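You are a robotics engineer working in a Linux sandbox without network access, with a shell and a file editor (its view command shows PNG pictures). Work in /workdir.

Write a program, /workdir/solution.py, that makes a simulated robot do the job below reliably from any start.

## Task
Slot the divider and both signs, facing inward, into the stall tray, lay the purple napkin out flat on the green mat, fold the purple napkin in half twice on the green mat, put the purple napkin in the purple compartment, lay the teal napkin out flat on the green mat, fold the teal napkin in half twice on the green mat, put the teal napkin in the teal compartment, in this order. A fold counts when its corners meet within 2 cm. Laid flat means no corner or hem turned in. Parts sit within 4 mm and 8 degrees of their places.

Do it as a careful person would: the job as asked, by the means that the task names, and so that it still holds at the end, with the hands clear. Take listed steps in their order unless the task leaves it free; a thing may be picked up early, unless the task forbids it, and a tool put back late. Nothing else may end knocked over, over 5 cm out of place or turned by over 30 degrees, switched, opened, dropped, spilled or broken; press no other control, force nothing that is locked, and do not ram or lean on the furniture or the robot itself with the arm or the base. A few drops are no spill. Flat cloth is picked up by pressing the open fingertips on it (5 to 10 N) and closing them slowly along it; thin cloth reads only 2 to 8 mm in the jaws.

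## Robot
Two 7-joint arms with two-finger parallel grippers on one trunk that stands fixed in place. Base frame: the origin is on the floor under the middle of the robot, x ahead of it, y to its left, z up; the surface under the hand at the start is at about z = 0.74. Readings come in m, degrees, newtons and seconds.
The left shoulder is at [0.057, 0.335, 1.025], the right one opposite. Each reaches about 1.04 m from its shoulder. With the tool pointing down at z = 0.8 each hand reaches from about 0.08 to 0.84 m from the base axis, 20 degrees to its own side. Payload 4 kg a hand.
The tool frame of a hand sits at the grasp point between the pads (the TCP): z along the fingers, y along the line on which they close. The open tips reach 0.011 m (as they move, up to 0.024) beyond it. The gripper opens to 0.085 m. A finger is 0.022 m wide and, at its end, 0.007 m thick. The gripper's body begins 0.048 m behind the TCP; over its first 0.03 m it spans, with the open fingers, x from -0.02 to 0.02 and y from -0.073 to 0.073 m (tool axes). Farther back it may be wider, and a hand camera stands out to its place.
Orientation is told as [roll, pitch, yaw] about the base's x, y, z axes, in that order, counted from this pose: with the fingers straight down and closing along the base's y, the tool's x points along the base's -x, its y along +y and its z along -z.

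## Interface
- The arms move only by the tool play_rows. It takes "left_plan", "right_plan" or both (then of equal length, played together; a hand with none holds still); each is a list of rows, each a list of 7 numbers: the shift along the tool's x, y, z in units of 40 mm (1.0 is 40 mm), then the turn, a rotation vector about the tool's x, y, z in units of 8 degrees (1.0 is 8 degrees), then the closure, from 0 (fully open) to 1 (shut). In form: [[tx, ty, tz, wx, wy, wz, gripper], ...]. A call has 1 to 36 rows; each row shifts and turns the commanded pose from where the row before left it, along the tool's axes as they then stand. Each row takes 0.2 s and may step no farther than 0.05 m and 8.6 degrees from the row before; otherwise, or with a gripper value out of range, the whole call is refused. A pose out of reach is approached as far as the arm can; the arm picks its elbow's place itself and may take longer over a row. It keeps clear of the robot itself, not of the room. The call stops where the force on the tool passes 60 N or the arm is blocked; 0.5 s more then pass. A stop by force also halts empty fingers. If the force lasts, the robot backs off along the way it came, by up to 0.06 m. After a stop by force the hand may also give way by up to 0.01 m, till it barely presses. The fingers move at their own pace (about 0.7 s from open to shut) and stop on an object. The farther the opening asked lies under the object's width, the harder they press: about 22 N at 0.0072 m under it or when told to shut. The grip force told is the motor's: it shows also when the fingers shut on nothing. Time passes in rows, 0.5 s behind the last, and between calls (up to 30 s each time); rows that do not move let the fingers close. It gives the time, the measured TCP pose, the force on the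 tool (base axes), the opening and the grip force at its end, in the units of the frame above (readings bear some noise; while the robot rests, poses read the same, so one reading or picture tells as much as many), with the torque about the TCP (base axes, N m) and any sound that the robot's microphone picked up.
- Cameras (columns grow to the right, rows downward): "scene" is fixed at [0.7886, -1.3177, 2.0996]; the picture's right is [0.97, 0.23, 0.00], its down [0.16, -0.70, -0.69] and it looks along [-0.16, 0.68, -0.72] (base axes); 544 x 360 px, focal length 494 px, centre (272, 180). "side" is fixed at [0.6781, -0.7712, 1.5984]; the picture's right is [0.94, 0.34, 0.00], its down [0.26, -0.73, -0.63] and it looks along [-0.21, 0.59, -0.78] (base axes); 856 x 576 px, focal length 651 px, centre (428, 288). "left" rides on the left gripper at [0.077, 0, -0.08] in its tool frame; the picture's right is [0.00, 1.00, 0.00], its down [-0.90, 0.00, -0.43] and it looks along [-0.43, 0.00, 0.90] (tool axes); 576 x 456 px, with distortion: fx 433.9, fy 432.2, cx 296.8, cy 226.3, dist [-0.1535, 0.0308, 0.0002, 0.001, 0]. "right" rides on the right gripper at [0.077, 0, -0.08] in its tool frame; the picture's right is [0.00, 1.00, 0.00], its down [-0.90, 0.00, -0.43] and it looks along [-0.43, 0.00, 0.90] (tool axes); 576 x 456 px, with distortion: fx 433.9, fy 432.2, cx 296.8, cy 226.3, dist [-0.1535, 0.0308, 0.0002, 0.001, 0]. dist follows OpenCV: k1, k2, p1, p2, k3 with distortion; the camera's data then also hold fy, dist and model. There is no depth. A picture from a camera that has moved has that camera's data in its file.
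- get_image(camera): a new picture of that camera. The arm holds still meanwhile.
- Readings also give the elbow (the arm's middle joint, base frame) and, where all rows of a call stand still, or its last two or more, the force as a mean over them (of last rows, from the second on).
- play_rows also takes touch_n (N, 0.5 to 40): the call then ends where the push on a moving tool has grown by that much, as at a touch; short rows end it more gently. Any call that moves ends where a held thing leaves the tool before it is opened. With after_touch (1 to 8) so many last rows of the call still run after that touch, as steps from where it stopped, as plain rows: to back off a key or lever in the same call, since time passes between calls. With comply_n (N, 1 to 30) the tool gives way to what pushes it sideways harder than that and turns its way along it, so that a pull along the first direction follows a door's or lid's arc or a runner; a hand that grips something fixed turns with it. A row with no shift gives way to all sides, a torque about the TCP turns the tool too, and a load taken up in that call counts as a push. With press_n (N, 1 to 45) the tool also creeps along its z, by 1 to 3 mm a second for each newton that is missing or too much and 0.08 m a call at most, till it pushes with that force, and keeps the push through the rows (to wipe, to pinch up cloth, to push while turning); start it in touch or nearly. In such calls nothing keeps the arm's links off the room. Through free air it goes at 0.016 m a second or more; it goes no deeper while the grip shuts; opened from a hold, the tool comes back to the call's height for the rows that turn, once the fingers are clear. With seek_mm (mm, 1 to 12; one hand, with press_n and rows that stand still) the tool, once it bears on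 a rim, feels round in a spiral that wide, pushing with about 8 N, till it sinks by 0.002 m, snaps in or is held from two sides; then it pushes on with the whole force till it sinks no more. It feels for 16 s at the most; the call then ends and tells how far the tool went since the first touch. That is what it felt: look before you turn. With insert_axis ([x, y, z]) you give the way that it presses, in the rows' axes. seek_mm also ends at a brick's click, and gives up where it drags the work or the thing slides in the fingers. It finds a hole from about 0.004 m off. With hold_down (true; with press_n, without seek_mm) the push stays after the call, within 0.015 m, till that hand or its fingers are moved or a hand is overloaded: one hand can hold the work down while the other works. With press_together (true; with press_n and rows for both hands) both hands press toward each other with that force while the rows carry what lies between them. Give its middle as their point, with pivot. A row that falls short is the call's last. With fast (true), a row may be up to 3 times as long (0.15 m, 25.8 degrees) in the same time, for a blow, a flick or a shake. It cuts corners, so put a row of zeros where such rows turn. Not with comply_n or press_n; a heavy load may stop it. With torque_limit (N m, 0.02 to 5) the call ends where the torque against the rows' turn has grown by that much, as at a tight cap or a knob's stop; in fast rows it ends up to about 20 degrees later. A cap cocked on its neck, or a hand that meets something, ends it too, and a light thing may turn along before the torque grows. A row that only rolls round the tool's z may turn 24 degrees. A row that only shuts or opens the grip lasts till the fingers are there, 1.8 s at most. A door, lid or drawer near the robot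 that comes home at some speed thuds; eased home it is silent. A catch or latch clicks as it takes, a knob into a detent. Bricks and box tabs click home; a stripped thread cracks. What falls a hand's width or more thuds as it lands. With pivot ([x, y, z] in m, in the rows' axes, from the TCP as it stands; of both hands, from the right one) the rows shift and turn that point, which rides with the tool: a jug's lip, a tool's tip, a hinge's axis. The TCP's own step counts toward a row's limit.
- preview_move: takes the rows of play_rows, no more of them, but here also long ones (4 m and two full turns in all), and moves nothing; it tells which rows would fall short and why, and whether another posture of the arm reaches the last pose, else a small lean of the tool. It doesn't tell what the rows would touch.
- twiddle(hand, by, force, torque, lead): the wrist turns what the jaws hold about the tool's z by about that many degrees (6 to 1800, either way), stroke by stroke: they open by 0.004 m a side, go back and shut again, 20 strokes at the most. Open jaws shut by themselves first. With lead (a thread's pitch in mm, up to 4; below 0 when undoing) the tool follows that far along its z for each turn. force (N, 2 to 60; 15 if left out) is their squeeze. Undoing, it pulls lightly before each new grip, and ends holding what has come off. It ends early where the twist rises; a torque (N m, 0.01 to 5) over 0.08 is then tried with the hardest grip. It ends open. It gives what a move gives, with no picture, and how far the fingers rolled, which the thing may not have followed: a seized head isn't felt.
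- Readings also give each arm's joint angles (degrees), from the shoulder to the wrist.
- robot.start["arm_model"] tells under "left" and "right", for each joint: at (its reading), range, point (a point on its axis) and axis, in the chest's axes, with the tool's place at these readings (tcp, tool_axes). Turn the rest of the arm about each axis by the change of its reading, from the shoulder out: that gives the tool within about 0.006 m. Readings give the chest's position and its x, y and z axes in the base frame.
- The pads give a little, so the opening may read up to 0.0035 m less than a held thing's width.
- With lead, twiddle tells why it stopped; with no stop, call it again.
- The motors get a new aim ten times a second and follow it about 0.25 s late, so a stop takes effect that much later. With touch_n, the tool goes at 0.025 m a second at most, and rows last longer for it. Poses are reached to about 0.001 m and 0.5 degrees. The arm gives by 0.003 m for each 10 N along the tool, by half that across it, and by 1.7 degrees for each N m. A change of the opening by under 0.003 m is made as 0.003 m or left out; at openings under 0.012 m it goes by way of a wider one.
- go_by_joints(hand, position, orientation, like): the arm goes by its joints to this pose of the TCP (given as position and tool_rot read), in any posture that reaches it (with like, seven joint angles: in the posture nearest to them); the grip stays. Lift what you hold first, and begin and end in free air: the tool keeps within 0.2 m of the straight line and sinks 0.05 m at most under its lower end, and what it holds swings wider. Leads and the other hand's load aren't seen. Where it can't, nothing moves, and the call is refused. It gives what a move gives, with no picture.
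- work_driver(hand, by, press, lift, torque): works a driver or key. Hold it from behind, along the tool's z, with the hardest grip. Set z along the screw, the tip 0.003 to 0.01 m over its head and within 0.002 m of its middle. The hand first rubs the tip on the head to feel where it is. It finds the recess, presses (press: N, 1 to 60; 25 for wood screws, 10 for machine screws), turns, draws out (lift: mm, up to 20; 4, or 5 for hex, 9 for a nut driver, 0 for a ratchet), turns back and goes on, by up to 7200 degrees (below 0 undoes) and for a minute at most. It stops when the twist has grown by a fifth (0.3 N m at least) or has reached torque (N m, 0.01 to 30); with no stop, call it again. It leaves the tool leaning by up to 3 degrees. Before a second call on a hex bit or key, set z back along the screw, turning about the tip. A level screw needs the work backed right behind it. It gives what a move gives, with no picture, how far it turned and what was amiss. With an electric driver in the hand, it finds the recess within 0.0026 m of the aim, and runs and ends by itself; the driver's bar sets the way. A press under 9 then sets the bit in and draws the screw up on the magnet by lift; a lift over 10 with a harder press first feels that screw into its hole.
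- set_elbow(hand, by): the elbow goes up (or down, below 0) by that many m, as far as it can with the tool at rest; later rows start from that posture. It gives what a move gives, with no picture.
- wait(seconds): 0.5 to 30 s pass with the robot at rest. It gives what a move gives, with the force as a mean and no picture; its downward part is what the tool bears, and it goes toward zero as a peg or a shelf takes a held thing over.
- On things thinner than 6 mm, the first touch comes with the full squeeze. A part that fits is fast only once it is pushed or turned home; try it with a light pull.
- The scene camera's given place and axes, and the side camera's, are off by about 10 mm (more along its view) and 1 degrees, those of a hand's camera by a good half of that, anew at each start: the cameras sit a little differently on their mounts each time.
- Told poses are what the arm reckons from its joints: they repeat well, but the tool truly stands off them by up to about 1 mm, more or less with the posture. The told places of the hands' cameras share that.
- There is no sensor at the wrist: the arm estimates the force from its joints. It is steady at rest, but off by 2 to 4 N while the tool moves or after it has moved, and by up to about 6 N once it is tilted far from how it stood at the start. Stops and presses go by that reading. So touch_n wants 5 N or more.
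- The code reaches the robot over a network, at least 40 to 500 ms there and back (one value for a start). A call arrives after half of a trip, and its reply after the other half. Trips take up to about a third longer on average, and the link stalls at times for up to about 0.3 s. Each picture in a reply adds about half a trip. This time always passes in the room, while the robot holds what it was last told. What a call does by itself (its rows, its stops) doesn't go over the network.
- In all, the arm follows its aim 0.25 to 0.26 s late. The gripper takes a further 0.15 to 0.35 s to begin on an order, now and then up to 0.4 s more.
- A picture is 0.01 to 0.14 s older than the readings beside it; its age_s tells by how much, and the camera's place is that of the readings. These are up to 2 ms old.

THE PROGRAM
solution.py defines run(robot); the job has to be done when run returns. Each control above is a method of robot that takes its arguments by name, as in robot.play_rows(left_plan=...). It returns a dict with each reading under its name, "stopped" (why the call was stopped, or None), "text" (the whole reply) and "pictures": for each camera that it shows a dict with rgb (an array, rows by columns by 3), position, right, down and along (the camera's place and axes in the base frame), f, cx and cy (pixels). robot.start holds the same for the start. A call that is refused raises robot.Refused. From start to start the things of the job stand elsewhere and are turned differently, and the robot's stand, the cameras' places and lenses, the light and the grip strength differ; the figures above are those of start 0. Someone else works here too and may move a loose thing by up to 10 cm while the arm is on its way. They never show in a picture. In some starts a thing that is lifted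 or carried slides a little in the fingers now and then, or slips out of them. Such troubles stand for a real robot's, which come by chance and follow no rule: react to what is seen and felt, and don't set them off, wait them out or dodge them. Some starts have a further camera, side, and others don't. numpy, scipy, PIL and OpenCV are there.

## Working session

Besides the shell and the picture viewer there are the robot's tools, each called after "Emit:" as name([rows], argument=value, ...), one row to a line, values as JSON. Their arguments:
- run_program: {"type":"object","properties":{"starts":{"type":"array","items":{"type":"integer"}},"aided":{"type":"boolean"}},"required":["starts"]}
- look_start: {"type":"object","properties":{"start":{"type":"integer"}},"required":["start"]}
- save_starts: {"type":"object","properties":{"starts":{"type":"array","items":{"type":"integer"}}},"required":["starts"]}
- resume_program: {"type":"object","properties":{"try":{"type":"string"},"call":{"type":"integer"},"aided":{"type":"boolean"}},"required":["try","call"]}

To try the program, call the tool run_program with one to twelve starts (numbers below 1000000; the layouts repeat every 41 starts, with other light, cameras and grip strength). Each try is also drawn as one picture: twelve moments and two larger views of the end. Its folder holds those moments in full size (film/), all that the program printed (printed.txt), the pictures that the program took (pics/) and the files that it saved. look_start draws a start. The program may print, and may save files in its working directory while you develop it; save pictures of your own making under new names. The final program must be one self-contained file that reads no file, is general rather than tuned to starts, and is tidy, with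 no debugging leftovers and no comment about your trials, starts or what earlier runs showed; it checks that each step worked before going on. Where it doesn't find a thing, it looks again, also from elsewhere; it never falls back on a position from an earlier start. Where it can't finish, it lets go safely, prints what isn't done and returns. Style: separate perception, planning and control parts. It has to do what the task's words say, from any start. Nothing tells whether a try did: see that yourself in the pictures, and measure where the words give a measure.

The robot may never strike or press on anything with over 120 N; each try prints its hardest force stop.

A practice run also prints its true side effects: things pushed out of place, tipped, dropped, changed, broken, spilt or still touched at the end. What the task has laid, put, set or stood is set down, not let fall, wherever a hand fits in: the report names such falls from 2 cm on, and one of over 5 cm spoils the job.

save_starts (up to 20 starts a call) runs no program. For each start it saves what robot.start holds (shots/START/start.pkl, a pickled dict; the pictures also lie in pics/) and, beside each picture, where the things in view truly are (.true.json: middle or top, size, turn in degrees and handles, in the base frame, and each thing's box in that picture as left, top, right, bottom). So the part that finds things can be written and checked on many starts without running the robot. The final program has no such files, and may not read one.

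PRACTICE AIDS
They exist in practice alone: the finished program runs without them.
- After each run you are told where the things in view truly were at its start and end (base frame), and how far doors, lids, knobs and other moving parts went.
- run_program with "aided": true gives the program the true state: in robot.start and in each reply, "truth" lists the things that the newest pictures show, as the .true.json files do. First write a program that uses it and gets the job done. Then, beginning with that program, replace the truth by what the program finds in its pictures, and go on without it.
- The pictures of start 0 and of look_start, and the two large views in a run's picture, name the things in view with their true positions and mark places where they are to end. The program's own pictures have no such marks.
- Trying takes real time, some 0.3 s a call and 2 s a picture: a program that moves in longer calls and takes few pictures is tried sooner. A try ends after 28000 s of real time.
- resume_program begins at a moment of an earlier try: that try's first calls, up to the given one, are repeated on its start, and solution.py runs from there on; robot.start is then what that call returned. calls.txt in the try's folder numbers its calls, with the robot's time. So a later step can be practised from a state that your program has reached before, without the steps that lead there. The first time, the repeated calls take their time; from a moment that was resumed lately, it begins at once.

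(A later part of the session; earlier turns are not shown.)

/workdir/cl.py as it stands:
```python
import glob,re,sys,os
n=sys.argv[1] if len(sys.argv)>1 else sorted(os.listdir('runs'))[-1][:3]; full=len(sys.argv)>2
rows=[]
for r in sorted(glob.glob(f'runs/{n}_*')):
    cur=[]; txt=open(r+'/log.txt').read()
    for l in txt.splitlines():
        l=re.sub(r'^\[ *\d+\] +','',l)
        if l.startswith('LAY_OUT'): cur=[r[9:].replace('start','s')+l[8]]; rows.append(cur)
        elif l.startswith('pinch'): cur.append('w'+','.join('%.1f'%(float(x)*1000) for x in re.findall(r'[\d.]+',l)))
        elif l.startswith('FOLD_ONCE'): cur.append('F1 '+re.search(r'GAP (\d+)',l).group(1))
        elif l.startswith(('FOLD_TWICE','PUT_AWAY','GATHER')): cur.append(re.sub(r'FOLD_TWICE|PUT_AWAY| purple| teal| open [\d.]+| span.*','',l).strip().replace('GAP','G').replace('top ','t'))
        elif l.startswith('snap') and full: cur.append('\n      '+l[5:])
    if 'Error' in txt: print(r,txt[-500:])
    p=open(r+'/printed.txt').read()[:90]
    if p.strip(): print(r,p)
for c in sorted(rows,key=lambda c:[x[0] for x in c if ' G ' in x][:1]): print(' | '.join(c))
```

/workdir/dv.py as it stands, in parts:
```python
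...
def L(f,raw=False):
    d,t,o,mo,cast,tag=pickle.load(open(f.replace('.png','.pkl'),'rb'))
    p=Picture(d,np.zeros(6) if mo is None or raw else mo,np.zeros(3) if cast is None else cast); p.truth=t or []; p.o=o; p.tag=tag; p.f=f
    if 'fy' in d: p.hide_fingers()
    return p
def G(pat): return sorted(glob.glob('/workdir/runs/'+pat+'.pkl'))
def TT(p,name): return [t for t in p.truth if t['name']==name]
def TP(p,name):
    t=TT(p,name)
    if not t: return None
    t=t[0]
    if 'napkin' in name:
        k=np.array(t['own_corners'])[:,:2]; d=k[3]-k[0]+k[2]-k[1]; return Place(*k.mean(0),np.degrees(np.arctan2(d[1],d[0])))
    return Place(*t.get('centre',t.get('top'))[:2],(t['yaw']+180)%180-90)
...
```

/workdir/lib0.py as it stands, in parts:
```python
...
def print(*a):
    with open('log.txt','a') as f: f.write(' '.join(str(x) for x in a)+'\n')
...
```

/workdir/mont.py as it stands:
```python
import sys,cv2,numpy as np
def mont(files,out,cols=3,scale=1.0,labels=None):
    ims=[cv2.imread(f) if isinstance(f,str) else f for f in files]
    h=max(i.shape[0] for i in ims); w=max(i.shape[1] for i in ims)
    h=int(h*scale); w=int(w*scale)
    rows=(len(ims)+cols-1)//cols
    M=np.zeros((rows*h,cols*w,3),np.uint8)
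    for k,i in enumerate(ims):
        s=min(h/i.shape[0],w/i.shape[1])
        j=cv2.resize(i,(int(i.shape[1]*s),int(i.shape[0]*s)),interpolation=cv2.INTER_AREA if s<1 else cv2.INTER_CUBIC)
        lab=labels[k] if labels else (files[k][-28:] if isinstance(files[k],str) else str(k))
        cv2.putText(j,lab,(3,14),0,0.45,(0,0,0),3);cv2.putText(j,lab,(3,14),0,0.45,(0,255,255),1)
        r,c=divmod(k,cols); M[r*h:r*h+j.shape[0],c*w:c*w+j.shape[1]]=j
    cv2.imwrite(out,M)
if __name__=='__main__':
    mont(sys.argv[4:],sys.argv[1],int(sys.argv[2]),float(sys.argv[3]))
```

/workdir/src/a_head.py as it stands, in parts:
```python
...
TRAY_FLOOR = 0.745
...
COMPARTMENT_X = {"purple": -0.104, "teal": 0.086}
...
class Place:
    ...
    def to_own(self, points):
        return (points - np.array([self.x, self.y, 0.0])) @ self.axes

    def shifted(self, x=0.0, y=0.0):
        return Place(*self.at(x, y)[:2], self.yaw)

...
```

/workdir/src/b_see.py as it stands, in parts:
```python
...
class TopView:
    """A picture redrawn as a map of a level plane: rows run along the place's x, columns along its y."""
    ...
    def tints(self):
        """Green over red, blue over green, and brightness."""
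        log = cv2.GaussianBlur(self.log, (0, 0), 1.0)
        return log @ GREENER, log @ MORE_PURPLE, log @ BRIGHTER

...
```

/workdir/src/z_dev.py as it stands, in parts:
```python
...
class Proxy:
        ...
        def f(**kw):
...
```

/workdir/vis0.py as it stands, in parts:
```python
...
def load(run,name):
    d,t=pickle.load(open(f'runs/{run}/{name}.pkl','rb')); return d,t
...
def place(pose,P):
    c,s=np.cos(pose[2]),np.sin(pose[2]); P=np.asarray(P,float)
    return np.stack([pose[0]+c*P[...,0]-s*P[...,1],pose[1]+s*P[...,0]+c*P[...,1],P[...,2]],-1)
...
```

Emit:
run_program(starts=[1,2,3,4,5,6,7,8,13,15,18,37], aided=true)

```text
start 1: the program ran to its end; ended at 389 s after 163 calls; force stops 0; side effects: none; picture: runs/033_start1/film.png
truly, at the start (base frame, m): plywood divider middle [0.662, -0.141, 0.767], turned -115.0 degrees; stall sign middle [0.643, -0.079, 0.776], turned -115.0 degrees; stall sign middle [0.602, -0.166, 0.776], turned -115.0 degrees; purple napkin middle [0.37, 0.29, 0.74], its own corners [[0.23, 0.43, 0.74], [0.23, 0.15, 0.74], [0.51, 0.15, 0.74], [0.51, 0.43, 0.74]], 100% lying open; green mat top [0.4, -0.035, 0.74], turned -90.0 degrees; purple compartment top [0.33, -0.37, 0.745], turned -90.0 degrees; teal napkin middle [0.67, 0.29, 0.74], its own corners [[0.53, 0.43, 0.74], [0.53, 0.15, 0.74], [0.81, 0.15, 0.74], [0.81, 0.43, 0.74]], 100% lying open; teal compartment top [0.521, -0.37, 0.745], turned -90.0 degrees; sign block middle [0.642, -0.132, 0.75], turned -115.0 degrees; stall tray middle [0.435, -0.37, 0.757], turned -90.0 degrees
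truly, at the end (base frame, m): plywood divider middle [0.662, -0.141, 0.767], turned -115.0 degrees; stall sign middle [0.643, -0.079, 0.776], turned -115.0 degrees; stall sign middle [0.602, -0.166, 0.776], turned -115.0 degrees; purple napkin middle [0.328, -0.38, 0.75], its own corners [[0.258, -0.33, 0.746], [0.26, -0.329, 0.745], [0.261, -0.32, 0.745], [0.263, -0.329, 0.746]], 20% lying open; green mat top [0.4, -0.035, 0.74], turned -90.0 degrees; purple compartment top [0.331, -0.37, 0.745], turned -90.0 degrees; teal napkin middle [0.52, -0.378, 0.752], its own corners [[0.447, -0.333, 0.757], [0.471, -0.332, 0.745], [0.457, -0.331, 0.748], [0.459, -0.329, 0.745]], 21% lying open; teal compartment top [0.522, -0.37, 0.745], turned -90.0 degrees; stall tray middle [0.435, -0.37, 0.757], turned -90.0 degrees

start 2: the program ran to its end; ended at 379 s after 175 calls; force stops 0; side effects: none; picture: runs/033_start2/film.png
truly, at the start (base frame, m): plywood divider middle [0.657, -0.111, 0.767], turned -81.0 degrees; stall sign middle [0.606, -0.07, 0.776], turned -81.0 degrees; stall sign middle [0.62, -0.165, 0.776], turned -81.0 degrees; purple napkin middle [0.37, 0.29, 0.74], its own corners [[0.23, 0.43, 0.74], [0.23, 0.15, 0.74], [0.51, 0.15, 0.74], [0.51, 0.43, 0.74]], 100% lying open; green mat top [0.4, -0.035, 0.74], turned -90.0 degrees; purple compartment top [0.331, -0.37, 0.745], turned -90.0 degrees; teal napkin middle [0.67, 0.29, 0.74], its own corners [[0.53, 0.43, 0.74], [0.53, 0.15, 0.74], [0.81, 0.15, 0.74], [0.81, 0.43, 0.74]], 100% lying open; teal compartment top [0.522, -0.37, 0.745], turned -90.0 degrees; stall tray middle [0.435, -0.37, 0.757], turned -90.0 degrees; sign block middle [0.635, -0.115, 0.75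], turned -81.0 degrees
truly, at the end (base frame, m): plywood divider middle [0.657, -0.111, 0.767], turned -81.0 degrees; stall sign middle [0.606, -0.07, 0.776], turned -81.0 degrees; stall sign middle [0.62, -0.165, 0.776], turned -81.0 degrees; purple napkin middle [0.336, -0.379, 0.749], its own corners [[0.263, -0.326, 0.746], [0.276, -0.316, 0.745], [0.274, -0.312, 0.746], [0.276, -0.313, 0.746]], 23% lying open; green mat top [0.4, -0.035, 0.74], turned -90.0 degrees; purple compartment top [0.331, -0.37, 0.745], turned -90.0 degrees; teal napkin middle [0.52, -0.377, 0.75], its own corners [[0.448, -0.332, 0.749], [0.489, -0.335, 0.745], [0.445, -0.335, 0.745], [0.455, -0.334, 0.745]], 20% lying open; teal compartment top [0.522, -0.37, 0.745], turned -90.0 degrees; stall tray middle [0.435, -0.37, 0.757], turned -90.0 degrees

start 3: the program ran to its end; ended at 378 s after 163 calls; force stops 0; side effects: none; picture: runs/033_start3/film.png
truly, at the start (base frame, m): plywood divider middle [0.665, -0.106, 0.767], turned -82.0 degrees; stall sign middle [0.614, -0.065, 0.776], turned -82.0 degrees; stall sign middle [0.628, -0.16, 0.776], turned -82.0 degrees; purple napkin middle [0.37, 0.29, 0.74], its own corners [[0.23, 0.43, 0.74], [0.23, 0.15, 0.74], [0.51, 0.15, 0.74], [0.51, 0.43, 0.74]], 100% lying open; green mat top [0.4, -0.035, 0.74], turned -90.0 degrees; purple compartment top [0.331, -0.37, 0.745], turned -90.0 degrees; teal napkin middle [0.67, 0.29, 0.74], its own corners [[0.53, 0.43, 0.74], [0.53, 0.15, 0.74], [0.81, 0.15, 0.74], [0.81, 0.43, 0.74]], 100% lying open; teal compartment top [0.522, -0.37, 0.745], turned -90.0 degrees; stall tray middle [0.435, -0.37, 0.757], turned -90.0 degrees; sign block middle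 [0.643, -0.109, 0.75], turned -82.0 degrees
truly, at the end (base frame, m): plywood divider middle [0.665, -0.106, 0.767], turned -82.0 degrees; stall sign middle [0.614, -0.065, 0.776], turned -82.0 degrees; stall sign middle [0.628, -0.16, 0.776], turned -82.0 degrees; purple napkin middle [0.331, -0.378, 0.751], its own corners [[0.255, -0.332, 0.746], [0.269, -0.315, 0.745], [0.269, -0.311, 0.746], [0.265, -0.319, 0.746]], 22% lying open; green mat top [0.4, -0.035, 0.74], turned -90.0 degrees; purple compartment top [0.331, -0.37, 0.745], turned -90.0 degrees; teal napkin middle [0.521, -0.377, 0.75], its own corners [[0.45, -0.327, 0.748], [0.456, -0.336, 0.745], [0.454, -0.324, 0.745], [0.456, -0.324, 0.745]], 22% lying open; teal compartment top [0.522, -0.37, 0.745], turned -90.0 degrees; stall tray middle [0.435, -0.37, 0.757], turned -90.0 degrees

start 4: the program ran to its end; ended at 404 s after 176 calls; force stops 0; side effects: none; picture: runs/033_start4/film.png
truly, at the start (base frame, m): plywood divider middle [0.662, 0.003, 0.767], turned -88.0 degrees; stall sign middle [0.617, 0.05, 0.776], turned -88.0 degrees; stall sign middle [0.619, -0.046, 0.776], turned -88.0 degrees; purple napkin middle [0.37, 0.39, 0.74], its own corners [[0.23, 0.53, 0.74], [0.23, 0.25, 0.74], [0.51, 0.25, 0.74], [0.51, 0.53, 0.74]], 100% lying open; green mat top [0.4, 0.065, 0.74], turned -90.0 degrees; purple compartment top [0.33, -0.27, 0.745], turned -90.0 degrees; teal napkin middle [0.67, 0.39, 0.74], its own corners [[0.53, 0.53, 0.74], [0.53, 0.25, 0.74], [0.81, 0.25, 0.74], [0.81, 0.53, 0.74]], 100% lying open; teal compartment top [0.521, -0.27, 0.745], turned -90.0 degrees; sign block middle [0.64, 0.003, 0.75], turned -88.0 degrees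; stall tray middle [0.435, -0.27, 0.757], turned -90.0 degrees
truly, at the end (base frame, m): plywood divider middle [0.662, 0.003, 0.767], turned -88.0 degrees; stall sign middle [0.617, 0.05, 0.776], turned -88.0 degrees; stall sign middle [0.619, -0.046, 0.776], turned -88.0 degrees; purple napkin middle [0.324, -0.275, 0.751], its own corners [[0.259, -0.221, 0.752], [0.273, -0.226, 0.745], [0.257, -0.22, 0.747], [0.263, -0.225, 0.75]], 20% lying open; green mat top [0.4, 0.065, 0.74], turned -90.0 degrees; purple compartment top [0.328, -0.271, 0.745], turned -90.0 degrees; teal napkin middle [0.522, -0.275, 0.75], its own corners [[0.454, -0.218, 0.753], [0.462, -0.217, 0.745], [0.463, -0.216, 0.745], [0.464, -0.216, 0.746]], 21% lying open; teal compartment top [0.519, -0.27, 0.745], turned -90.0 degrees; stall tray middle [0.433, -0.27, 0.757], turned -90.0 degrees

start 5: the program ran to its end; ended at 361 s after 169 calls; force stops 0; side effects: none; picture: runs/033_start5/film.png
truly, at the start (base frame, m): plywood divider middle [0.711, -0.045, 0.767], turned -85.0 degrees; stall sign middle [0.663, -0.002, 0.776], turned -85.0 degrees; stall sign middle [0.671, -0.097, 0.776], turned -85.0 degrees; purple napkin middle [0.42, 0.34, 0.74], its own corners [[0.28, 0.48, 0.74], [0.28, 0.2, 0.74], [0.56, 0.2, 0.74], [0.56, 0.48, 0.74]], 100% lying open; green mat top [0.45, 0.015, 0.74], turned -90.0 degrees; purple compartment top [0.38, -0.32, 0.745], turned -90.0 degrees; teal napkin middle [0.72, 0.34, 0.74], its own corners [[0.58, 0.48, 0.74], [0.58, 0.2, 0.74], [0.86, 0.2, 0.74], [0.86, 0.48, 0.74]], 100% lying open; teal compartment top [0.571, -0.32, 0.745], turned -90.0 degrees; sign block middle [0.689, -0.047, 0.75],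 turned -85.0 degrees; stall tray middle [0.485, -0.32, 0.757], turned -90.0 degrees
truly, at the end (base frame, m): plywood divider middle [0.711, -0.045, 0.767], turned -85.0 degrees; stall sign middle [0.663, -0.002, 0.776], turned -85.0 degrees; stall sign middle [0.671, -0.097, 0.776], turned -85.0 degrees; purple napkin middle [0.383, -0.329, 0.75], its own corners [[0.307, -0.283, 0.753], [0.315, -0.283, 0.748], [0.318, -0.293, 0.749], [0.324, -0.281, 0.745]], 21% lying open; green mat top [0.45, 0.015, 0.74], turned -90.0 degrees; purple compartment top [0.381, -0.32, 0.745], turned -90.0 degrees; teal napkin middle [0.569, -0.328, 0.752], its own corners [[0.506, -0.279, 0.745], [0.506, -0.281, 0.745], [0.505, -0.274, 0.757], [0.508, -0.281, 0.75]], 19% lying open; teal compartment top [0.572, -0.32, 0.745], turned -90.0 degrees; stall tray middle [0.485, -0.32, 0.757], turned -90.0 degrees

start 6: the program ran to its end; ended at 355 s after 165 calls; force stops 0; side effects: none; picture: runs/033_start6/film.png
truly, at the start (base frame, m): plywood divider middle [0.662, -0.104, 0.767], turned -91.0 degrees; stall sign middle [0.619, -0.055, 0.776], turned -91.0 degrees; stall sign middle [0.617, -0.151, 0.776], turned -91.0 degrees; purple napkin middle [0.37, 0.29, 0.74], its own corners [[0.23, 0.43, 0.74], [0.23, 0.15, 0.74], [0.51, 0.15, 0.74], [0.51, 0.43, 0.74]], 100% lying open; green mat top [0.4, -0.035, 0.74], turned -90.0 degrees; purple compartment top [0.331, -0.37, 0.745], turned -90.0 degrees; teal napkin middle [0.67, 0.29, 0.74], its own corners [[0.53, 0.43, 0.74], [0.53, 0.15, 0.74], [0.81, 0.15, 0.74], [0.81, 0.43, 0.74]], 100% lying open; teal compartment top [0.522, -0.37, 0.745], turned -90.0 degrees; stall tray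 middle [0.435, -0.37, 0.757], turned -90.0 degrees; sign block middle [0.64, -0.103, 0.75], turned -91.0 degrees
truly, at the end (base frame, m): plywood divider middle [0.662, -0.104, 0.767], turned -91.0 degrees; stall sign middle [0.619, -0.055, 0.776], turned -91.0 degrees; stall sign middle [0.617, -0.151, 0.776], turned -91.0 degrees; purple napkin middle [0.334, -0.378, 0.75], its own corners [[0.256, -0.334, 0.746], [0.276, -0.312, 0.745], [0.274, -0.309, 0.746], [0.277, -0.31, 0.746]], 24% lying open; green mat top [0.4, -0.035, 0.74], turned -90.0 degrees; purple compartment top [0.331, -0.37, 0.745], turned -90.0 degrees; teal napkin middle [0.519, -0.376, 0.751], its own corners [[0.455, -0.328, 0.746], [0.459, -0.327, 0.748], [0.459, -0.315, 0.753], [0.455, -0.326, 0.746]], 20% lying open; teal compartment top [0.522, -0.37, 0.745], turned -90.0 degrees; stall tray middle [0.435, -0.37, 0.757], turned -90.0 degrees

start 7: the program ran to its end; ended at 206 s after 88 calls; force stops 0; side effects: none; picture: runs/033_start7/film.png
truly, at the start (base frame, m): plywood divider middle [0.657, -0.096, 0.767], turned -82.0 degrees; stall sign middle [0.607, -0.054, 0.776], turned -82.0 degrees; stall sign middle [0.62, -0.149, 0.776], turned -82.0 degrees; purple napkin middle [0.37, 0.29, 0.74], its own corners [[0.23, 0.43, 0.74], [0.23, 0.15, 0.74], [0.51, 0.15, 0.74], [0.51, 0.43, 0.74]], 100% lying open; green mat top [0.4, -0.035, 0.74], turned -90.0 degrees; purple compartment top [0.33, -0.37, 0.745], turned -90.0 degrees; teal napkin middle [0.67, 0.29, 0.74], its own corners [[0.53, 0.43, 0.74], [0.53, 0.15, 0.74], [0.81, 0.15, 0.74], [0.81, 0.43, 0.74]], 100% lying open; teal compartment top [0.521, -0.37, 0.745], turned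 -90.0 degrees; sign block middle [0.635, -0.099, 0.75], turned -82.0 degrees; stall tray middle [0.435, -0.37, 0.757], turned -90.0 degrees
truly, at the end (base frame, m): plywood divider middle [0.657, -0.096, 0.767], turned -82.0 degrees; stall sign middle [0.607, -0.054, 0.776], turned -82.0 degrees; stall sign middle [0.62, -0.149, 0.776], turned -82.0 degrees; purple napkin middle [0.34, -0.355, 0.76], its own corners [[0.259, -0.327, 0.757], [0.278, -0.327, 0.745], [0.325, -0.258, 0.776], [0.364, -0.255, 0.776]], 25% lying open; green mat top [0.4, -0.035, 0.74], turned -90.0 degrees; purple compartment top [0.331, -0.37, 0.745], turned -90.0 degrees; teal napkin middle [0.67, 0.29, 0.74], its own corners [[0.53, 0.43, 0.74], [0.53, 0.15, 0.74], [0.81, 0.15, 0.74], [0.81, 0.43, 0.74]], 100% lying open; teal compartment top [0.522, -0.37, 0.745], turned -90.0 degrees; stall tray middle [0.435, -0.37, 0.757], turned -90.0 degrees; sign block middle [0.635, -0.099, 0.75], turned -82.0 degrees
Stopped: -0.2569202492424716 is not a number from 0 to 1. Not done: put the purple napkin in its compartment; lay the teal napkin out on the mat; fold the teal napkin in half; fold the teal napkin in half again; put the teal napkin in its compartment.
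The hands are not clear: -0.2569202492424716 is not a number from 0 to 1.

start 8: the program ran to its end; ended at 349 s after 169 calls; force stops 0; side effects: none; picture: runs/033_start8/film.png
truly, at the start (base frame, m): plywood divider middle [0.715, -0.056, 0.767], turned -96.0 degrees; stall sign middle [0.676, -0.003, 0.776], turned -96.0 degrees; stall sign middle [0.666, -0.099, 0.776], turned -96.0 degrees; purple napkin middle [0.42, 0.34, 0.74], its own corners [[0.28, 0.48, 0.74], [0.28, 0.2, 0.74], [0.56, 0.2, 0.74], [0.56, 0.48, 0.74]], 100% lying open; green mat top [0.45, 0.015, 0.74], turned -90.0 degrees; purple compartment top [0.381, -0.32, 0.745], turned -90.0 degrees; teal napkin middle [0.72, 0.34, 0.74], its own corners [[0.58, 0.48, 0.74], [0.58, 0.2, 0.74], [0.86, 0.2, 0.74], [0.86, 0.48, 0.74]], 100% lying open; teal compartment top [0.572, -0.32, 0.745], turned -90.0 degrees; stall tray middle [0.485, -0.32, 0.757], turned -90.0 degrees; sign block middle [0.693, -0.054, 0.75], turned -96.0 degrees
truly, at the end (base frame, m): plywood divider middle [0.715, -0.056, 0.767], turned -96.0 degrees; stall sign middle [0.676, -0.003, 0.776], turned -96.0 degrees; stall sign middle [0.666, -0.099, 0.776], turned -96.0 degrees; purple napkin middle [0.383, -0.326, 0.75], its own corners [[0.319, -0.262, 0.754], [0.327, -0.265, 0.745], [0.324, -0.265, 0.745], [0.327, -0.264, 0.745]], 22% lying open; green mat top [0.45, 0.015, 0.74], turned -90.0 degrees; purple compartment top [0.381, -0.32, 0.745], turned -90.0 degrees; teal napkin middle [0.571, -0.327, 0.75], its own corners [[0.506, -0.274, 0.745], [0.508, -0.276, 0.745], [0.509, -0.268, 0.745], [0.514, -0.271, 0.749]], 22% lying open; teal compartment top [0.572,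 -0.32, 0.745], turned -90.0 degrees; stall tray middle [0.485, -0.32, 0.757], turned -90.0 degrees

start 13: the program ran to its end; ended at 367 s after 172 calls; force stops 0; side effects: none; picture: runs/033_start13/film.png
truly, at the start (base frame, m): plywood divider middle [0.667, -0.008, 0.767], turned -96.0 degrees; stall sign middle [0.628, 0.044, 0.776], turned -96.0 degrees; stall sign middle [0.619, -0.051, 0.776], turned -96.0 degrees; purple napkin middle [0.37, 0.39, 0.74], its own corners [[0.23, 0.53, 0.74], [0.23, 0.25, 0.74], [0.51, 0.25, 0.74], [0.51, 0.53, 0.74]], 100% lying open; green mat top [0.4, 0.065, 0.74], turned -90.0 degrees; purple compartment top [0.33, -0.27, 0.745], turned -90.0 degrees; teal napkin middle [0.67, 0.39, 0.74], its own corners [[0.53, 0.53, 0.74], [0.53, 0.25, 0.74], [0.81, 0.25, 0.74], [0.81, 0.53, 0.74]], 100% lying open; teal compartment top [0.521, -0.27, 0.745], turned -90.0 degrees; stall tray middle [0.435, -0.27, 0.757], turned -90.0 degrees; sign block middle [0.645, -0.006, 0.75], turned -96.0 degrees
truly, at the end (base frame, m): plywood divider middle [0.667, -0.008, 0.767], turned -96.0 degrees; stall sign middle [0.628, 0.044, 0.776], turned -96.0 degrees; stall sign middle [0.619, -0.051, 0.776], turned -96.0 degrees; purple napkin middle [0.327, -0.277, 0.752], its own corners [[0.267, -0.227, 0.747], [0.266, -0.227, 0.745], [0.268, -0.219, 0.751], [0.271, -0.222, 0.756]], 20% lying open; green mat top [0.4, 0.065, 0.74], turned -90.0 degrees; purple compartment top [0.328, -0.27, 0.745], turned -90.0 degrees; teal napkin middle [0.522, -0.277, 0.75], its own corners [[0.449, -0.229, 0.758], [0.463, -0.23, 0.745], [0.458, -0.227, 0.745], [0.466, -0.226, 0.749]], 22% lying open; teal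 compartment top [0.519, -0.27, 0.745], turned -90.0 degrees; stall tray middle [0.432, -0.27, 0.757], turned -90.0 degrees

start 15: the program ran to its end; ended at 359 s after 165 calls; force stops 0; side effects: none; picture: runs/033_start15/film.png
truly, at the start (base frame, m): plywood divider middle [0.663, -0.05, 0.767], turned -104.0 degrees; stall sign middle [0.631, 0.007, 0.776], turned -104.0 degrees; stall sign middle [0.609, -0.087, 0.776], turned -104.0 degrees; purple napkin middle [0.37, 0.34, 0.74], its own corners [[0.23, 0.48, 0.74], [0.23, 0.2, 0.74], [0.51, 0.2, 0.74], [0.51, 0.48, 0.74]], 100% lying open; green mat top [0.4, 0.015, 0.74], turned -90.0 degrees; purple compartment top [0.331, -0.32, 0.745], turned -90.0 degrees; teal napkin middle [0.67, 0.34, 0.74], its own corners [[0.53, 0.48, 0.74], [0.53, 0.2, 0.74], [0.81, 0.2, 0.74], [0.81, 0.48, 0.74]], 100% lying open; teal compartment top [0.522, -0.32, 0.745], turned -90.0 degrees; sign block middle [0.641, -0.045, 0.75], turned -104.0 degrees; stall tray middle [0.435, -0.32, 0.757], turned -90.0 degrees
truly, at the end (base frame, m): plywood divider middle [0.663, -0.05, 0.767], turned -104.0 degrees; stall sign middle [0.631, 0.007, 0.776], turned -104.0 degrees; stall sign middle [0.609, -0.087, 0.776], turned -104.0 degrees; purple napkin middle [0.337, -0.329, 0.75], its own corners [[0.26, -0.278, 0.746], [0.285, -0.264, 0.745], [0.27, -0.268, 0.745], [0.267, -0.273, 0.746]], 23% lying open; green mat top [0.4, 0.015, 0.74], turned -90.0 degrees; purple compartment top [0.331, -0.32, 0.745], turned -90.0 degrees; teal napkin middle [0.523, -0.323, 0.749], its own corners [[0.452, -0.267, 0.753], [0.462, -0.264, 0.745], [0.457, -0.27, 0.745], [0.457, -0.263, 0.745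]], 22% lying open; teal compartment top [0.522, -0.32, 0.745], turned -90.0 degrees; stall tray middle [0.435, -0.32, 0.757], turned -90.0 degrees

start 18: the program ran to its end; ended at 358 s after 172 calls; force stops 0; side effects: none; picture: runs/033_start18/film.png
truly, at the start (base frame, m): plywood divider middle [0.712, 0.155, 0.767], turned -90.0 degrees; stall sign middle [0.668, 0.203, 0.776], turned -90.0 degrees; stall sign middle [0.668, 0.107, 0.776], turned -90.0 degrees; purple napkin middle [0.42, 0.54, 0.74], its own corners [[0.28, 0.68, 0.74], [0.28, 0.4, 0.74], [0.56, 0.4, 0.74], [0.56, 0.68, 0.74]], 100% lying open; green mat top [0.45, 0.215, 0.74], turned -90.0 degrees; purple compartment top [0.381, -0.12, 0.745], turned -90.0 degrees; teal napkin middle [0.72, 0.54, 0.74], its own corners [[0.58, 0.68, 0.74], [0.58, 0.4, 0.74], [0.86, 0.4, 0.74], [0.86, 0.68, 0.74]], 100% lying open; teal compartment top [0.572, -0.12, 0.745], turned -90.0 degrees; stall tray middle [0.485, -0.12, 0.757], turned -90.0 degrees
truly, at the end (base frame, m): plywood divider middle [0.712, 0.155, 0.767], turned -90.0 degrees; stall sign middle [0.668, 0.203, 0.776], turned -90.0 degrees; stall sign middle [0.668, 0.107, 0.776], turned -90.0 degrees; purple napkin middle [0.378, -0.112, 0.753], its own corners [[0.304, -0.066, 0.747], [0.323, -0.065, 0.745], [0.324, -0.049, 0.745], [0.317, -0.054, 0.746]], 21% lying open; green mat top [0.45, 0.215, 0.74], turned -90.0 degrees; purple compartment top [0.38, -0.119, 0.745], turned -90.0 degrees; teal napkin middle [0.573, -0.125, 0.751], its own corners [[0.513, -0.075, 0.754], [0.511, -0.078, 0.746], [0.516, -0.077, 0.746], [0.512, -0.083, 0.751]], 21% lying open; teal compartment top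 [0.571, -0.119, 0.745], turned -90.0 degrees

start 37: the program ran to its end; ended at 384 s after 163 calls; force stops 0; side effects: none; picture: runs/033_start37/film.png
truly, at the start (base frame, m): plywood divider middle [0.662, -0.095, 0.767], turned -90.0 degrees; stall sign middle [0.618, -0.047, 0.776], turned -90.0 degrees; stall sign middle [0.618, -0.143, 0.776], turned -90.0 degrees; purple napkin middle [0.37, 0.29, 0.74], its own corners [[0.23, 0.43, 0.74], [0.23, 0.15, 0.74], [0.51, 0.15, 0.74], [0.51, 0.43, 0.74]], 100% lying open; green mat top [0.4, -0.035, 0.74], turned -90.0 degrees; purple compartment top [0.331, -0.37, 0.745], turned -90.0 degrees; teal napkin middle [0.67, 0.29, 0.74], its own corners [[0.53, 0.43, 0.74], [0.53, 0.15, 0.74], [0.81, 0.15, 0.74], [0.81, 0.43, 0.74]], 100% lying open; teal compartment top [0.522, -0.37, 0.745], turned -90.0 degrees; stall tray middle [0.435, -0.37, 0.757], turned -90.0 degrees; sign block middle [0.64, -0.095, 0.75], turned -90.0 degrees
truly, at the end (base frame, m): plywood divider middle [0.662, -0.095, 0.767], turned -90.0 degrees; stall sign middle [0.618, -0.047, 0.776], turned -90.0 degrees; stall sign middle [0.618, -0.143, 0.776], turned -90.0 degrees; purple napkin middle [0.331, -0.371, 0.751], its own corners [[0.255, -0.325, 0.746], [0.265, -0.317, 0.745], [0.269, -0.302, 0.745], [0.272, -0.302, 0.746]], 23% lying open; green mat top [0.4, -0.035, 0.74], turned -90.0 degrees; purple compartment top [0.331, -0.37, 0.745], turned -90.0 degrees; teal napkin middle [0.521, -0.378, 0.75], its own corners [[0.454, -0.326, 0.748], [0.456, -0.326, 0.745], [0.453, -0.326, 0.747], [0.46, -0.324, 0.746]], 21% lying open; teal compartment top [0.522, -0.37, 0.745], turned -90.0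 degrees; stall tray middle [0.435, -0.37, 0.757], turned -90.0 degrees
```

```bash
cd /workdir && python cl.py 033 | sed 's/| w[0-9.,]* | F1/F1/' | cut -c1-260; python stat1.py 033
```

```text
runs/033_start7 Stopped: -0.2569202492424716 is not a number from 0 to 1. Not done: put the purple napkin 
s1p F1 3 | w2.0 | S30 (1,1,1) (-3,-5,0) (-2,1,0) (3,1,1) t21 G 9 | w2.0 | b (-2,-3,6) (0,-2,5) (0,7,5) (2,-2,6) t26 G 10
s15p F1 1 | w2.0 | S30 (-11,-3,0) (14,2,0) (3,3,0) (-7,-3,0) t32 G 26 | w2.0 | b (-10,-7,6) (14,6,5) (0,2,5) (-3,-2,6) t32 G 28
s18t F1 2 | w2.0 | S42 (-11,-1,24) (5,0,4) (12,9,9) (-5,-9,16) t33 G 30 | w1.6 | b (-1,2,19) (-1,-1,14) (3,9,14) (-1,-9,19) t41 G 20 | GATHER 2 (0,3,14) (-2,0,6) (3,1,6) (-1,-4,11) t27 G 8
s2t F1 4 | w2.0 | S42 (-2,0,1) (-3,-3,0) (1,2,1) (4,0,1) t25 G 8 | w2.0 | b (-10,3,12) (29,-7,5) (-15,0,5) (-3,4,6) t26 G 45 | GATHER 2 (-11,2,9) (29,-1,5) (-14,-1,5) (-4,0,5) t27 G 43
s4p F1 2 | w2.5 | S30 (-3,-2,2) (0,-2,0) (0,4,1) (4,0,1) t18 G 8 | w1.9 | b (-5,-1,6) (3,-1,5) (-3,3,6) (5,0,6) t27 G 10 | GATHER 3 (-4,2,12) (10,-3,5) (-6,3,7) (0,-2,10) t29 G 17
s5t F1 4 | w2.0 | S42 (-7,-2,2) (2,0,0) (7,6,1) (-2,-4,1) t26 G 17 | w2.0 | b (-8,-7,7) (2,0,5) (5,10,6) (0,-3,6) t28 G 22 | GATHER 1 (0,0,5) (0,-2,5) (-1,4,17) (1,-2,10) t28 G 13
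s7p F1 6 | w1.7 | S30 (-18,-14,5) (-18,-12,0) (8,5,0) (27,20,10) t32 G 58 | w1.7 | b (-47,-35,17) (-28,-35,5) (18,33,36) (57,36,36) t47 G 128
s8t F1 2 | w2.5 | S42 (-7,-2,1) (3,-1,0) (7,6,1) (-3,-2,1) t25 G 18 | w2.2 | b (-3,-4,6) (0,-2,5) (2,6,5) (2,0,6) t30 G 11 | GATHER 3 (-3,-1,5) (-1,-3,5) (0,4,5) (4,1,9) t30 G 9
s1t F1 3 | w2.0 | T30 (-4,-3,1) (10,0,0) (-3,2,0) (-2,1,1) t26 G 15 | w2.0 | b (-11,-14,6) (11,1,5) (-2,5,5) (1,6,6) t35 G 28 | GATHER 2 (-11,-1,17) (12,0,5) (-1,0,8) (0,2,5) t39 G 26
s13p F1 3 | w2.0 | T42 (-3,-3,2) (-1,-2,0) (3,6,0) (0,0,1) t26 G 12 | w2.0 | b (-6,-7,7) (2,-1,5) (3,7,5) (1,1,6) t29 G 17 | GATHER 1 (-1,-3,7) (-2,-3,5) (0,5,11) (3,1,16) t29 G 12
s15t F1 7 | w2.0 | T30 (-3,0,1) (4,-2,0) (0,0,1) (-1,1,1) t25 G 8 | w2.0 | b (-5,-4,7) (4,0,5) (-1,0,6) (1,3,6) t26 G 10 | GATHER 2 (-5,-1,13) (5,2,5) (0,-4,5) (0,3,5) t26 G 13
s3p F1 5 | w2.0 | T42 (-5,-6,2) (1,1,0) (5,8,0) (-1,-2,1) t26 G 18 | w2.0 | b (-9,-12,6) (4,4,5) (4,8,6) (0,0,6) t34 G 25
s37p F1 2 | w1.9 | T42 (-6,-4,2) (3,-1,0) (4,5,0) (-1,1,1) t27 G 14 | w1.9 | b (-10,-13,6) (0,-5,5) (3,9,5) (6,9,6) t30 G 28
s4t F1 4 | w1.9 | T30 (-5,-1,2) (0,-3,0) (4,2,1) (1,2,1) t23 G 9 | w1.9 | b (-7,-6,7) (3,2,5) (0,1,5) (3,3,6) t29 G 14 | GATHER 1 (-6,-1,13) (1,0,5) (2,0,5) (3,0,6) t28 G 12
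s6p F1 2 | w2.1 | T42 (-11,-13,1) (4,3,0) (3,7,1) (2,2,1) t23 G 25 | w2.1 | b (-14,-17,6) (5,4,5) (3,7,6) (6,6,6) t29 G 31
s13t F1 2 | w2.0 | U42 (-4,-3,2) (4,0,0) (-2,1,1) (1,0,1) t20 G 10 | w1.6 | b (-10,-11,6) (1,-2,5) (0,6,5) (10,7,6) t29 G 27 | GATHER 2 (-10,-1,18) (4,-2,5) (-1,1,5) (7,2,9) t28 G 19
s18p F1 3 | w2.0 | U30 (-5,-2,2) (3,-3,0) (3,3,1) (0,2,1) t24 G 10 | w1.6 | b (-21,-21,5) (1,-7,5) (13,15,5) (5,12,5) t39 G 50 | GATHER 3 (-13,-7,7) (6,-6,5) (7,9,5) (0,4,6) t34 G 26
s2p F1 1 | w2.0 | U30 (-7,-5,2) (1,-1,0) (4,5,1) (2,2,2) t21 G 16 | w2.0 | b (-9,-9,6) (3,0,5) (1,4,6) (3,3,6) t29 G 18
s3t F1 1 | w2.5 | U42 (-3,-3,2) (1,0,0) (2,2,0) (0,1,1) t17 G 8 | w1.5 | b (-6,-8,7) (2,0,5) (1,4,6) (3,3,6) t31 G 15 | GATHER 1 (-4,0,8) (2,-8,5) (0,3,5) (2,3,5) t30 G 12
s37t F1 2 | w2.4 | U42 (-5,-2,2) (3,0,0) (0,0,0) (2,1,1) t17 G 8 | w1.9 | b (-9,-10,7) (4,4,5) (-1,0,5) (6,4,6) t27 G 21 | GATHER 1 (-1,0,8) (0,0,5) (-2,0,7) (4,1,6) t27 G 7
s5p F1 4 | w2.0 | U30 (-8,-5,0) (-1,-2,0) (1,3,0) (9,5,1) t21 G 21 | w2.0 | b (-8,-8,5) (-1,0,5) (0,3,5) (9,6,6) t29 G 23 | GATHER 2 (-9,2,13) (-1,2,8) (2,-7,9) (8,4,5) t29 G 18
s6t F1 6 | w2.3 | U42 (0,-2,2) (0,-1,0) (1,5,1) (-2,-2,1) t28 G 8 | w2.1 | b (-4,-8,7) (4,0,5) (3,8,6) (-2,-1,6) t31 G 18 | GATHER 3 (-2,-4,6) (1,-3,8) (2,9,12) (-2,-2,6) t31 G 15
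s8p F1 3 | w2.5 | U30 (-5,-2,2) (4,0,0) (0,1,1) (1,0,1) t17 G 9 | w2.2 | b (-3,-2,7) (3,1,5) (-2,0,5) (2,1,6) t25 G 7 | GATHER 1 (-5,2,14) (2,-1,5) (0,-1,5) (2,0,5) t24 G 12
fold2: c0-c1, c3-c0, c2-c1 (median | mad-sd)
033S30 [-8.  0.  4.  1. -3.  4.] [12.  4.  2.  1.  5.  2.] [ 7.  9. 25. 57.]
033S42 [-8. -0.  5. -2.  5.  7.] [6. 2. 1. 3. 1. 1.] [ 8. 16. 16. 29.]
033T30 [-9.  0.  3.  3. -4.  3.] [4. 2. 2. 1. 7. 1.] [ 7. 10. 14.]
033T42 [-8. -7.  6.  7.  2.  6.] [5. 6. 4. 5. 2. 1.] [11. 14. 17. 24.]
033U30 [-8. -2.  9.  6.  0.  4.] [1. 2. 5. 3. 3. 2.] [ 9.  9. 15. 20.]
033U42 [-5. -2.  3.  2. -2.  2.] [3. 1. 3. 2. 3. 2.] [7. 8. 8. 9.]
stow adds
033b [-3. -6.  5.  7. -2.  0.] [4. 3. 4. 5. 3. 4.] 8>10 14>26 11>16 8>26 25>27 7>10 9>49 14>16 7>44 17>23 7>14 13>27 8>20 7>10 9>13 19>22 16>21 24>30 7>17 9>7 16>11
```

```bash
cd /workdir
python - <<'E'
import glob,pickle
from mont import mont
fs=[]
for a in ['37t','13p','18p','5t']:
    al=[f for f in sorted(glob.glob(f'runs/033_start{a[:-1]}/[0-9]*.png')) if (t:=pickle.load(open(f[:-3]+'pkl','rb'))[-1])[:1]==a[-1] and ('twice' in t or 'put' in t)]
    print([f.split('/')[-1] for f in al]); fs+=al[-4:]
mont(fs,'v/a.png',4,0.75)
E
```

```text
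['132_ri_snap2.png', '136_ri_snap2.png', '140_ri_snap2.png', '144_ri_look_at_packet.png', '154_ri_put_away_b.png', '162_ri_gather.png']
['064_ri_snap2.png', '068_ri_snap2.png', '072_ri_snap2.png', '076_ri_look_at_packet.png', '086_ri_put_away_b.png', '095_ri_gather.png']
['066_ri_snap2.png', '070_ri_snap2.png', '074_ri_snap2.png', '078_ri_look_at_packet.png', '088_ri_put_away_b.png', '096_ri_gather.png']
['138_ri_snap2.png', '142_ri_snap2.png', '146_ri_snap2.png', '150_ri_look_at_packet.png', '160_ri_put_away_b.png', '168_ri_gather.png']
```

View /workdir/v/a.png

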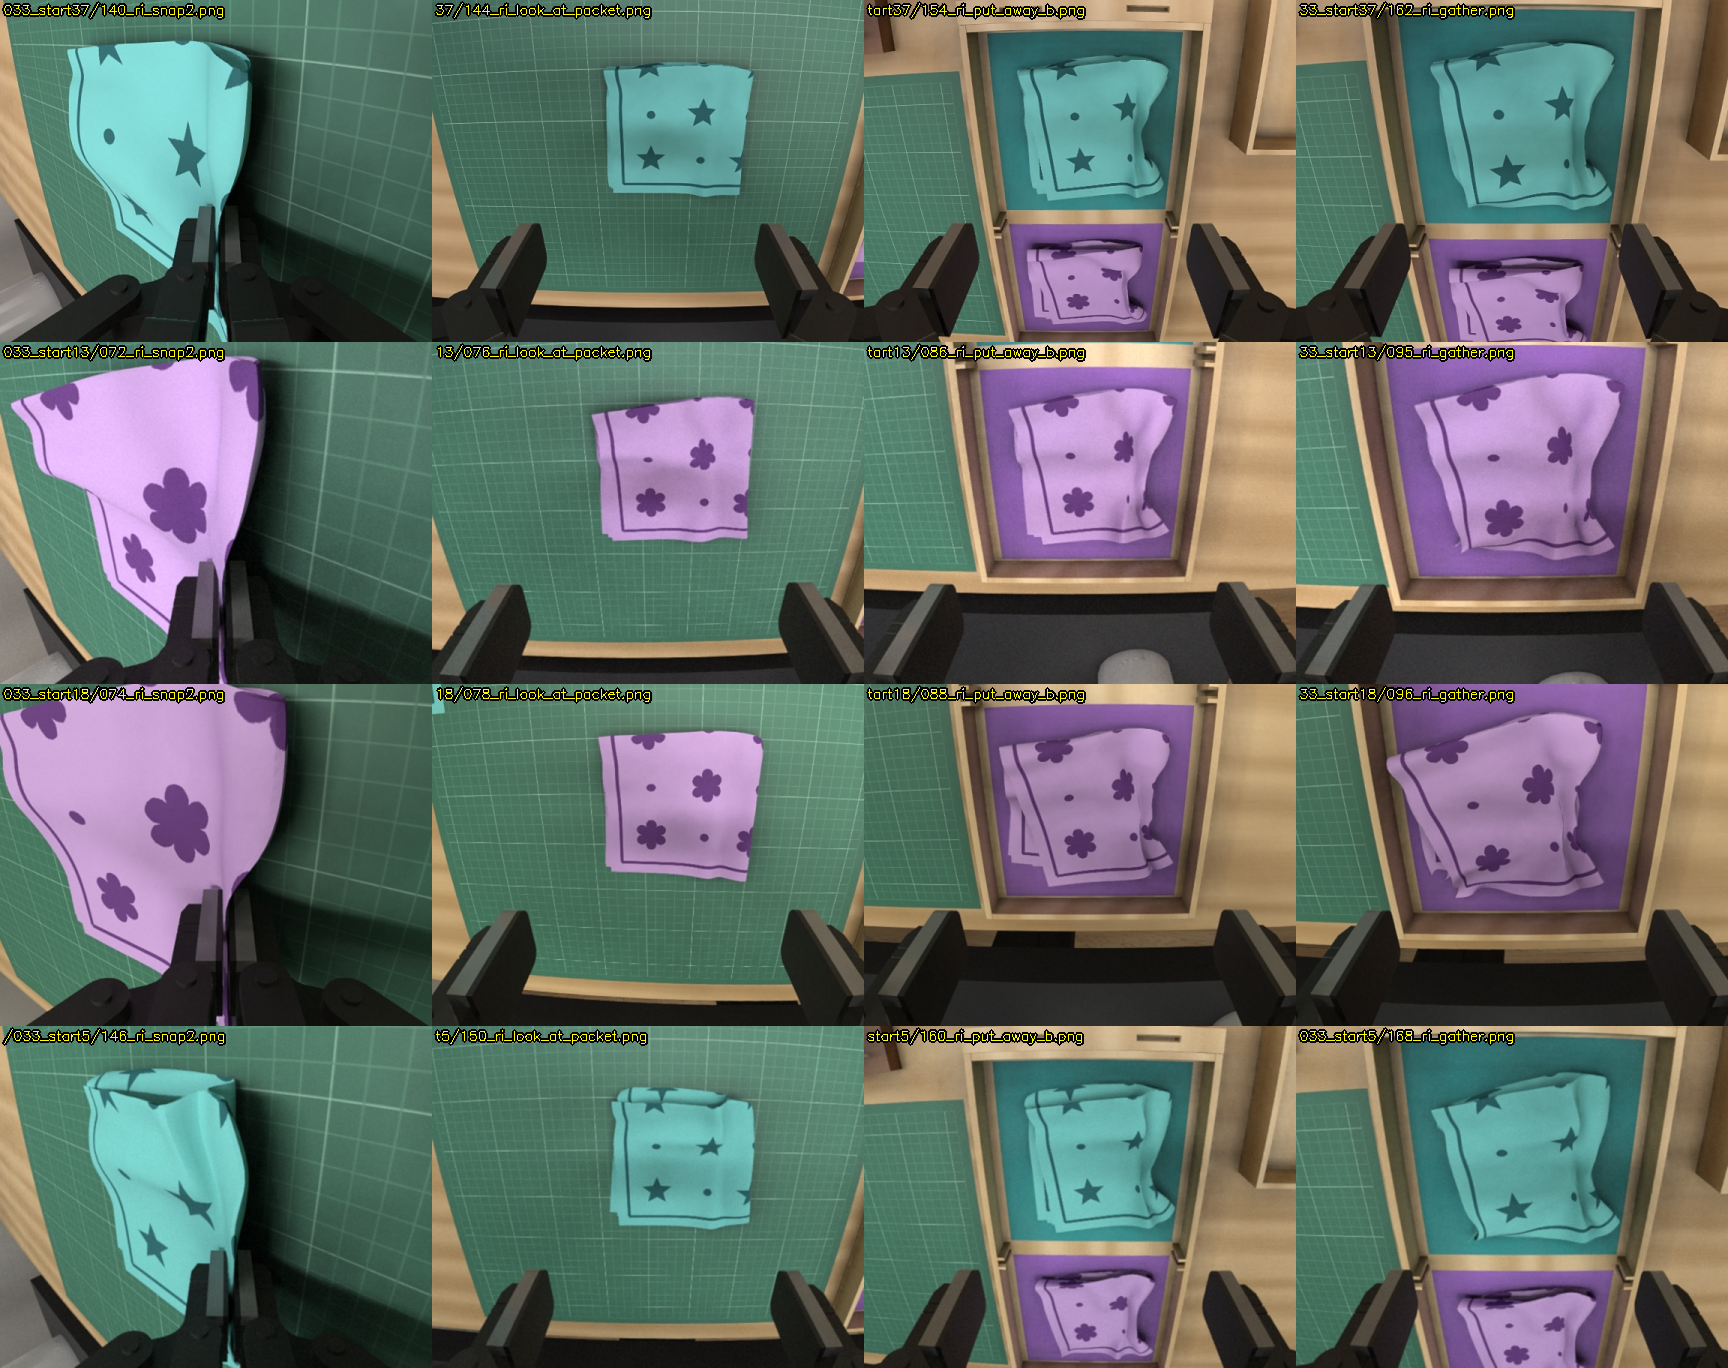

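```bash
cd /workdir && cat dv.py | head -40; python - <<'E'
import glob,collections,re
c=collections.Counter(re.sub(r'^\d+_','',f.split('/')[-1]) for f in glob.glob('runs/0[23][0-9]_*/[0-9]*.pkl')); print(c.most_common(20))
E
```

```text
import sys,time,os,pickle,glob
exec(open('/workdir/src/a_head.py').read()+open('/workdir/src/b_see.py').read()+open('/workdir/src/c_plan.py').read())
from mont import mont
np.set_printoptions(suppress=True,linewidth=200,precision=1)
def L(f,raw=False):
    d,t,o,mo,cast,tag=pickle.load(open(f.replace('.png','.pkl'),'rb'))
    p=Picture(d,np.zeros(6) if mo is None or raw else mo,np.zeros(3) if cast is None else cast); p.truth=t or []; p.o=o; p.tag=tag; p.f=f
    if 'fy' in d: p.hide_fingers()
    return p
def G(pat): return sorted(glob.glob('/workdir/runs/'+pat+'.pkl'))
def TT(p,name): return [t for t in p.truth if t['name']==name]
def TP(p,name):
    t=TT(p,name)
    if not t: return None
    t=t[0]
    if 'napkin' in name:
        k=np.array(t['own_corners'])[:,:2]; d=k[3]-k[0]+k[2]-k[1]; return Place(*k.mean(0),np.degrees(np.arctan2(d[1],d[0])))
    return Place(*t.get('centre',t.get('top'))[:2],(t['yaw']+180)%180-90)
def perr(p,t): return None if p is None else np.array([(p.x-t.x)*1000,(p.y-t.y)*1000,p.yaw-t.yaw])
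def draw(p,sets=(),z=1,gain=1):
    im=cv2.resize(np.clip(p.rgb[...,::-1]*gain,0,255).astype(np.uint8),None,fx=z,fy=z,interpolation=cv2.INTER_CUBIC)
    for pts,c in sets:
        for u in pts: cv2.circle(im,tuple(int(round(v)) for v in (u+0.5)*z-0.5),1,c,-1)
    return im
_cal={}
def LC(f):
    """with a fresh calibration"""
    p=L(f); r=os.path.dirname(f); h=os.path.basename(f)[4:6]
    if h in('le','ri'):
        if (r,h) not in _cal:
            ps=[L(g,1) for g in sorted(glob.glob(r+f'/*{h}_calib*.pkl'))[:4]]; _cal[r,h]=calibrate(ps[:3],ps[3],TP(ps[1],'green mat'),0.0853)[0]
        p.set_mount(_cal[r,h])
    return p
def TB(p):
    if TT(p,'sign block'): return TP(p,'sign block')
    sg=[t for t in TT(p,'stall sign') if abs(t['foot_top_z'][0]-0.746)<0.002 and t['tilt']<5]
    t=max(sg,key=lambda t:t['centre'][1]); return Place(*t['centre'][:2],t['yaw']+90).shifted(0.022,-0.048)
[('le_calibrate.pkl', 624), ('ri_calibrate.pkl', 612), ('le_look_at_napkin.pkl', 593), ('le_undisturbed.pkl', 560), ('ri_look_at_packet.pkl', 485), ('sc_leads.pkl', 355), ('le_snap2.pkl', 291), ('ri_locate_tray.pkl', 234), ('le_pinch_middle_line.pkl', 228), ('ri_pinch_middle_line.pkl', 228), ('ri_undisturbed.pkl', 225), ('ri_snap2.pkl', 221), ('ri_put_away.pkl', 162), ('ri_snap.pkl', 144), ('sc_set_up.pkl', 123), ('le_snap.pkl', 77), ('si_leads.pkl', 53), ('ri_locate_block.pkl', 53), ('ri_put_away_b.pkl', 42), ('ri_leads.pkl', 39)]
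```

```bash
cd /workdir && cat > t_pk.py <<'E'
from dv import *
fs=G('0[23]*/*ri_put_away*')+G('033*/*gather')
rows={'purple':[],'teal':[]}; ims=[]
for f in fs[::3]:
    p=L(f); c=p.tag.split()[0]; tray=TP(p,'stall tray'); t=TT(p,c+' napkin')
    if not tray or not t: continue
    v=TopView(p,tray.shifted(COMPARTMENT_X[c]),(0.16,0.16),0.001,TRAY_FLOOR+0.002); g,b,l=v.tints()
    k=v.place.to_own(np.array(t[0]['own_corners'])).mean(0); X_,Y_=np.meshgrid(v.xs,v.ys,indexing='ij')
    if abs(k[0]+0.065)>0.015 or not v.seen.all(): continue
    cl=(X_>k[0]+0.02)&(X_<k[0]+0.1)&(Y_<k[1]-0.02)&(Y_>k[1]-0.07); fe=(Y_>k[1]+0.022)
    if fe.sum()<300: continue
    rows[c].append([np.percentile(a[m],q) for m in (cl,fe) for a in (g,b,l) for q in (25,75)])
np.set_printoptions(precision=2)
for c in rows:
    r=np.array(rows[c]); print(c,len(r),'cloth g,b,l | felt g,b,l (25,75)'); print(r.min(0)); print(np.median(r,0)); print(r.max(0))
    print('diff',(r[:,[0,2,4]]-r[:,[7,9,11]]).min(0),(r[:,[1,3,5]]-r[:,[6,8,10]]).max(0), np.median(r[:,[1,3,5]]-r[:,[7,9,11]],0))
E
python t_pk.py
```

```text
purple 18 cloth g,b,l | felt g,b,l (25,75)
[-0.25 -0.22  0.25  0.25  4.99  5.06 -0.34 -0.32  0.44  0.47  4.61  4.68]
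[-0.21 -0.21  0.25  0.26  5.17  5.23 -0.32 -0.31  0.46  0.48  4.79  4.85]
[-0.2  -0.19  0.27  0.28  5.38  5.47 -0.31 -0.29  0.46  0.49  5.11  5.17]
diff [ 0.07 -0.23  0.13] [ 0.13 -0.18  0.55] [ 0.1  -0.21  0.38]
teal 19 cloth g,b,l | felt g,b,l (25,75)
[ 0.46  0.46 -0.06 -0.05  4.88  4.95  0.56  0.65 -0.04 -0.03  4.47  4.56]
[ 0.47  0.48 -0.05 -0.04  5.05  5.15  0.61  0.67 -0.03 -0.03  4.66  4.75]
[ 0.48  0.52 -0.04 -0.03  5.28  5.4   0.63  0.68 -0.03 -0.02  4.9   4.96]
diff [-0.22 -0.04  0.2 ] [-0.06  0.01  0.53] [-0.19 -0.02  0.4 ]
```

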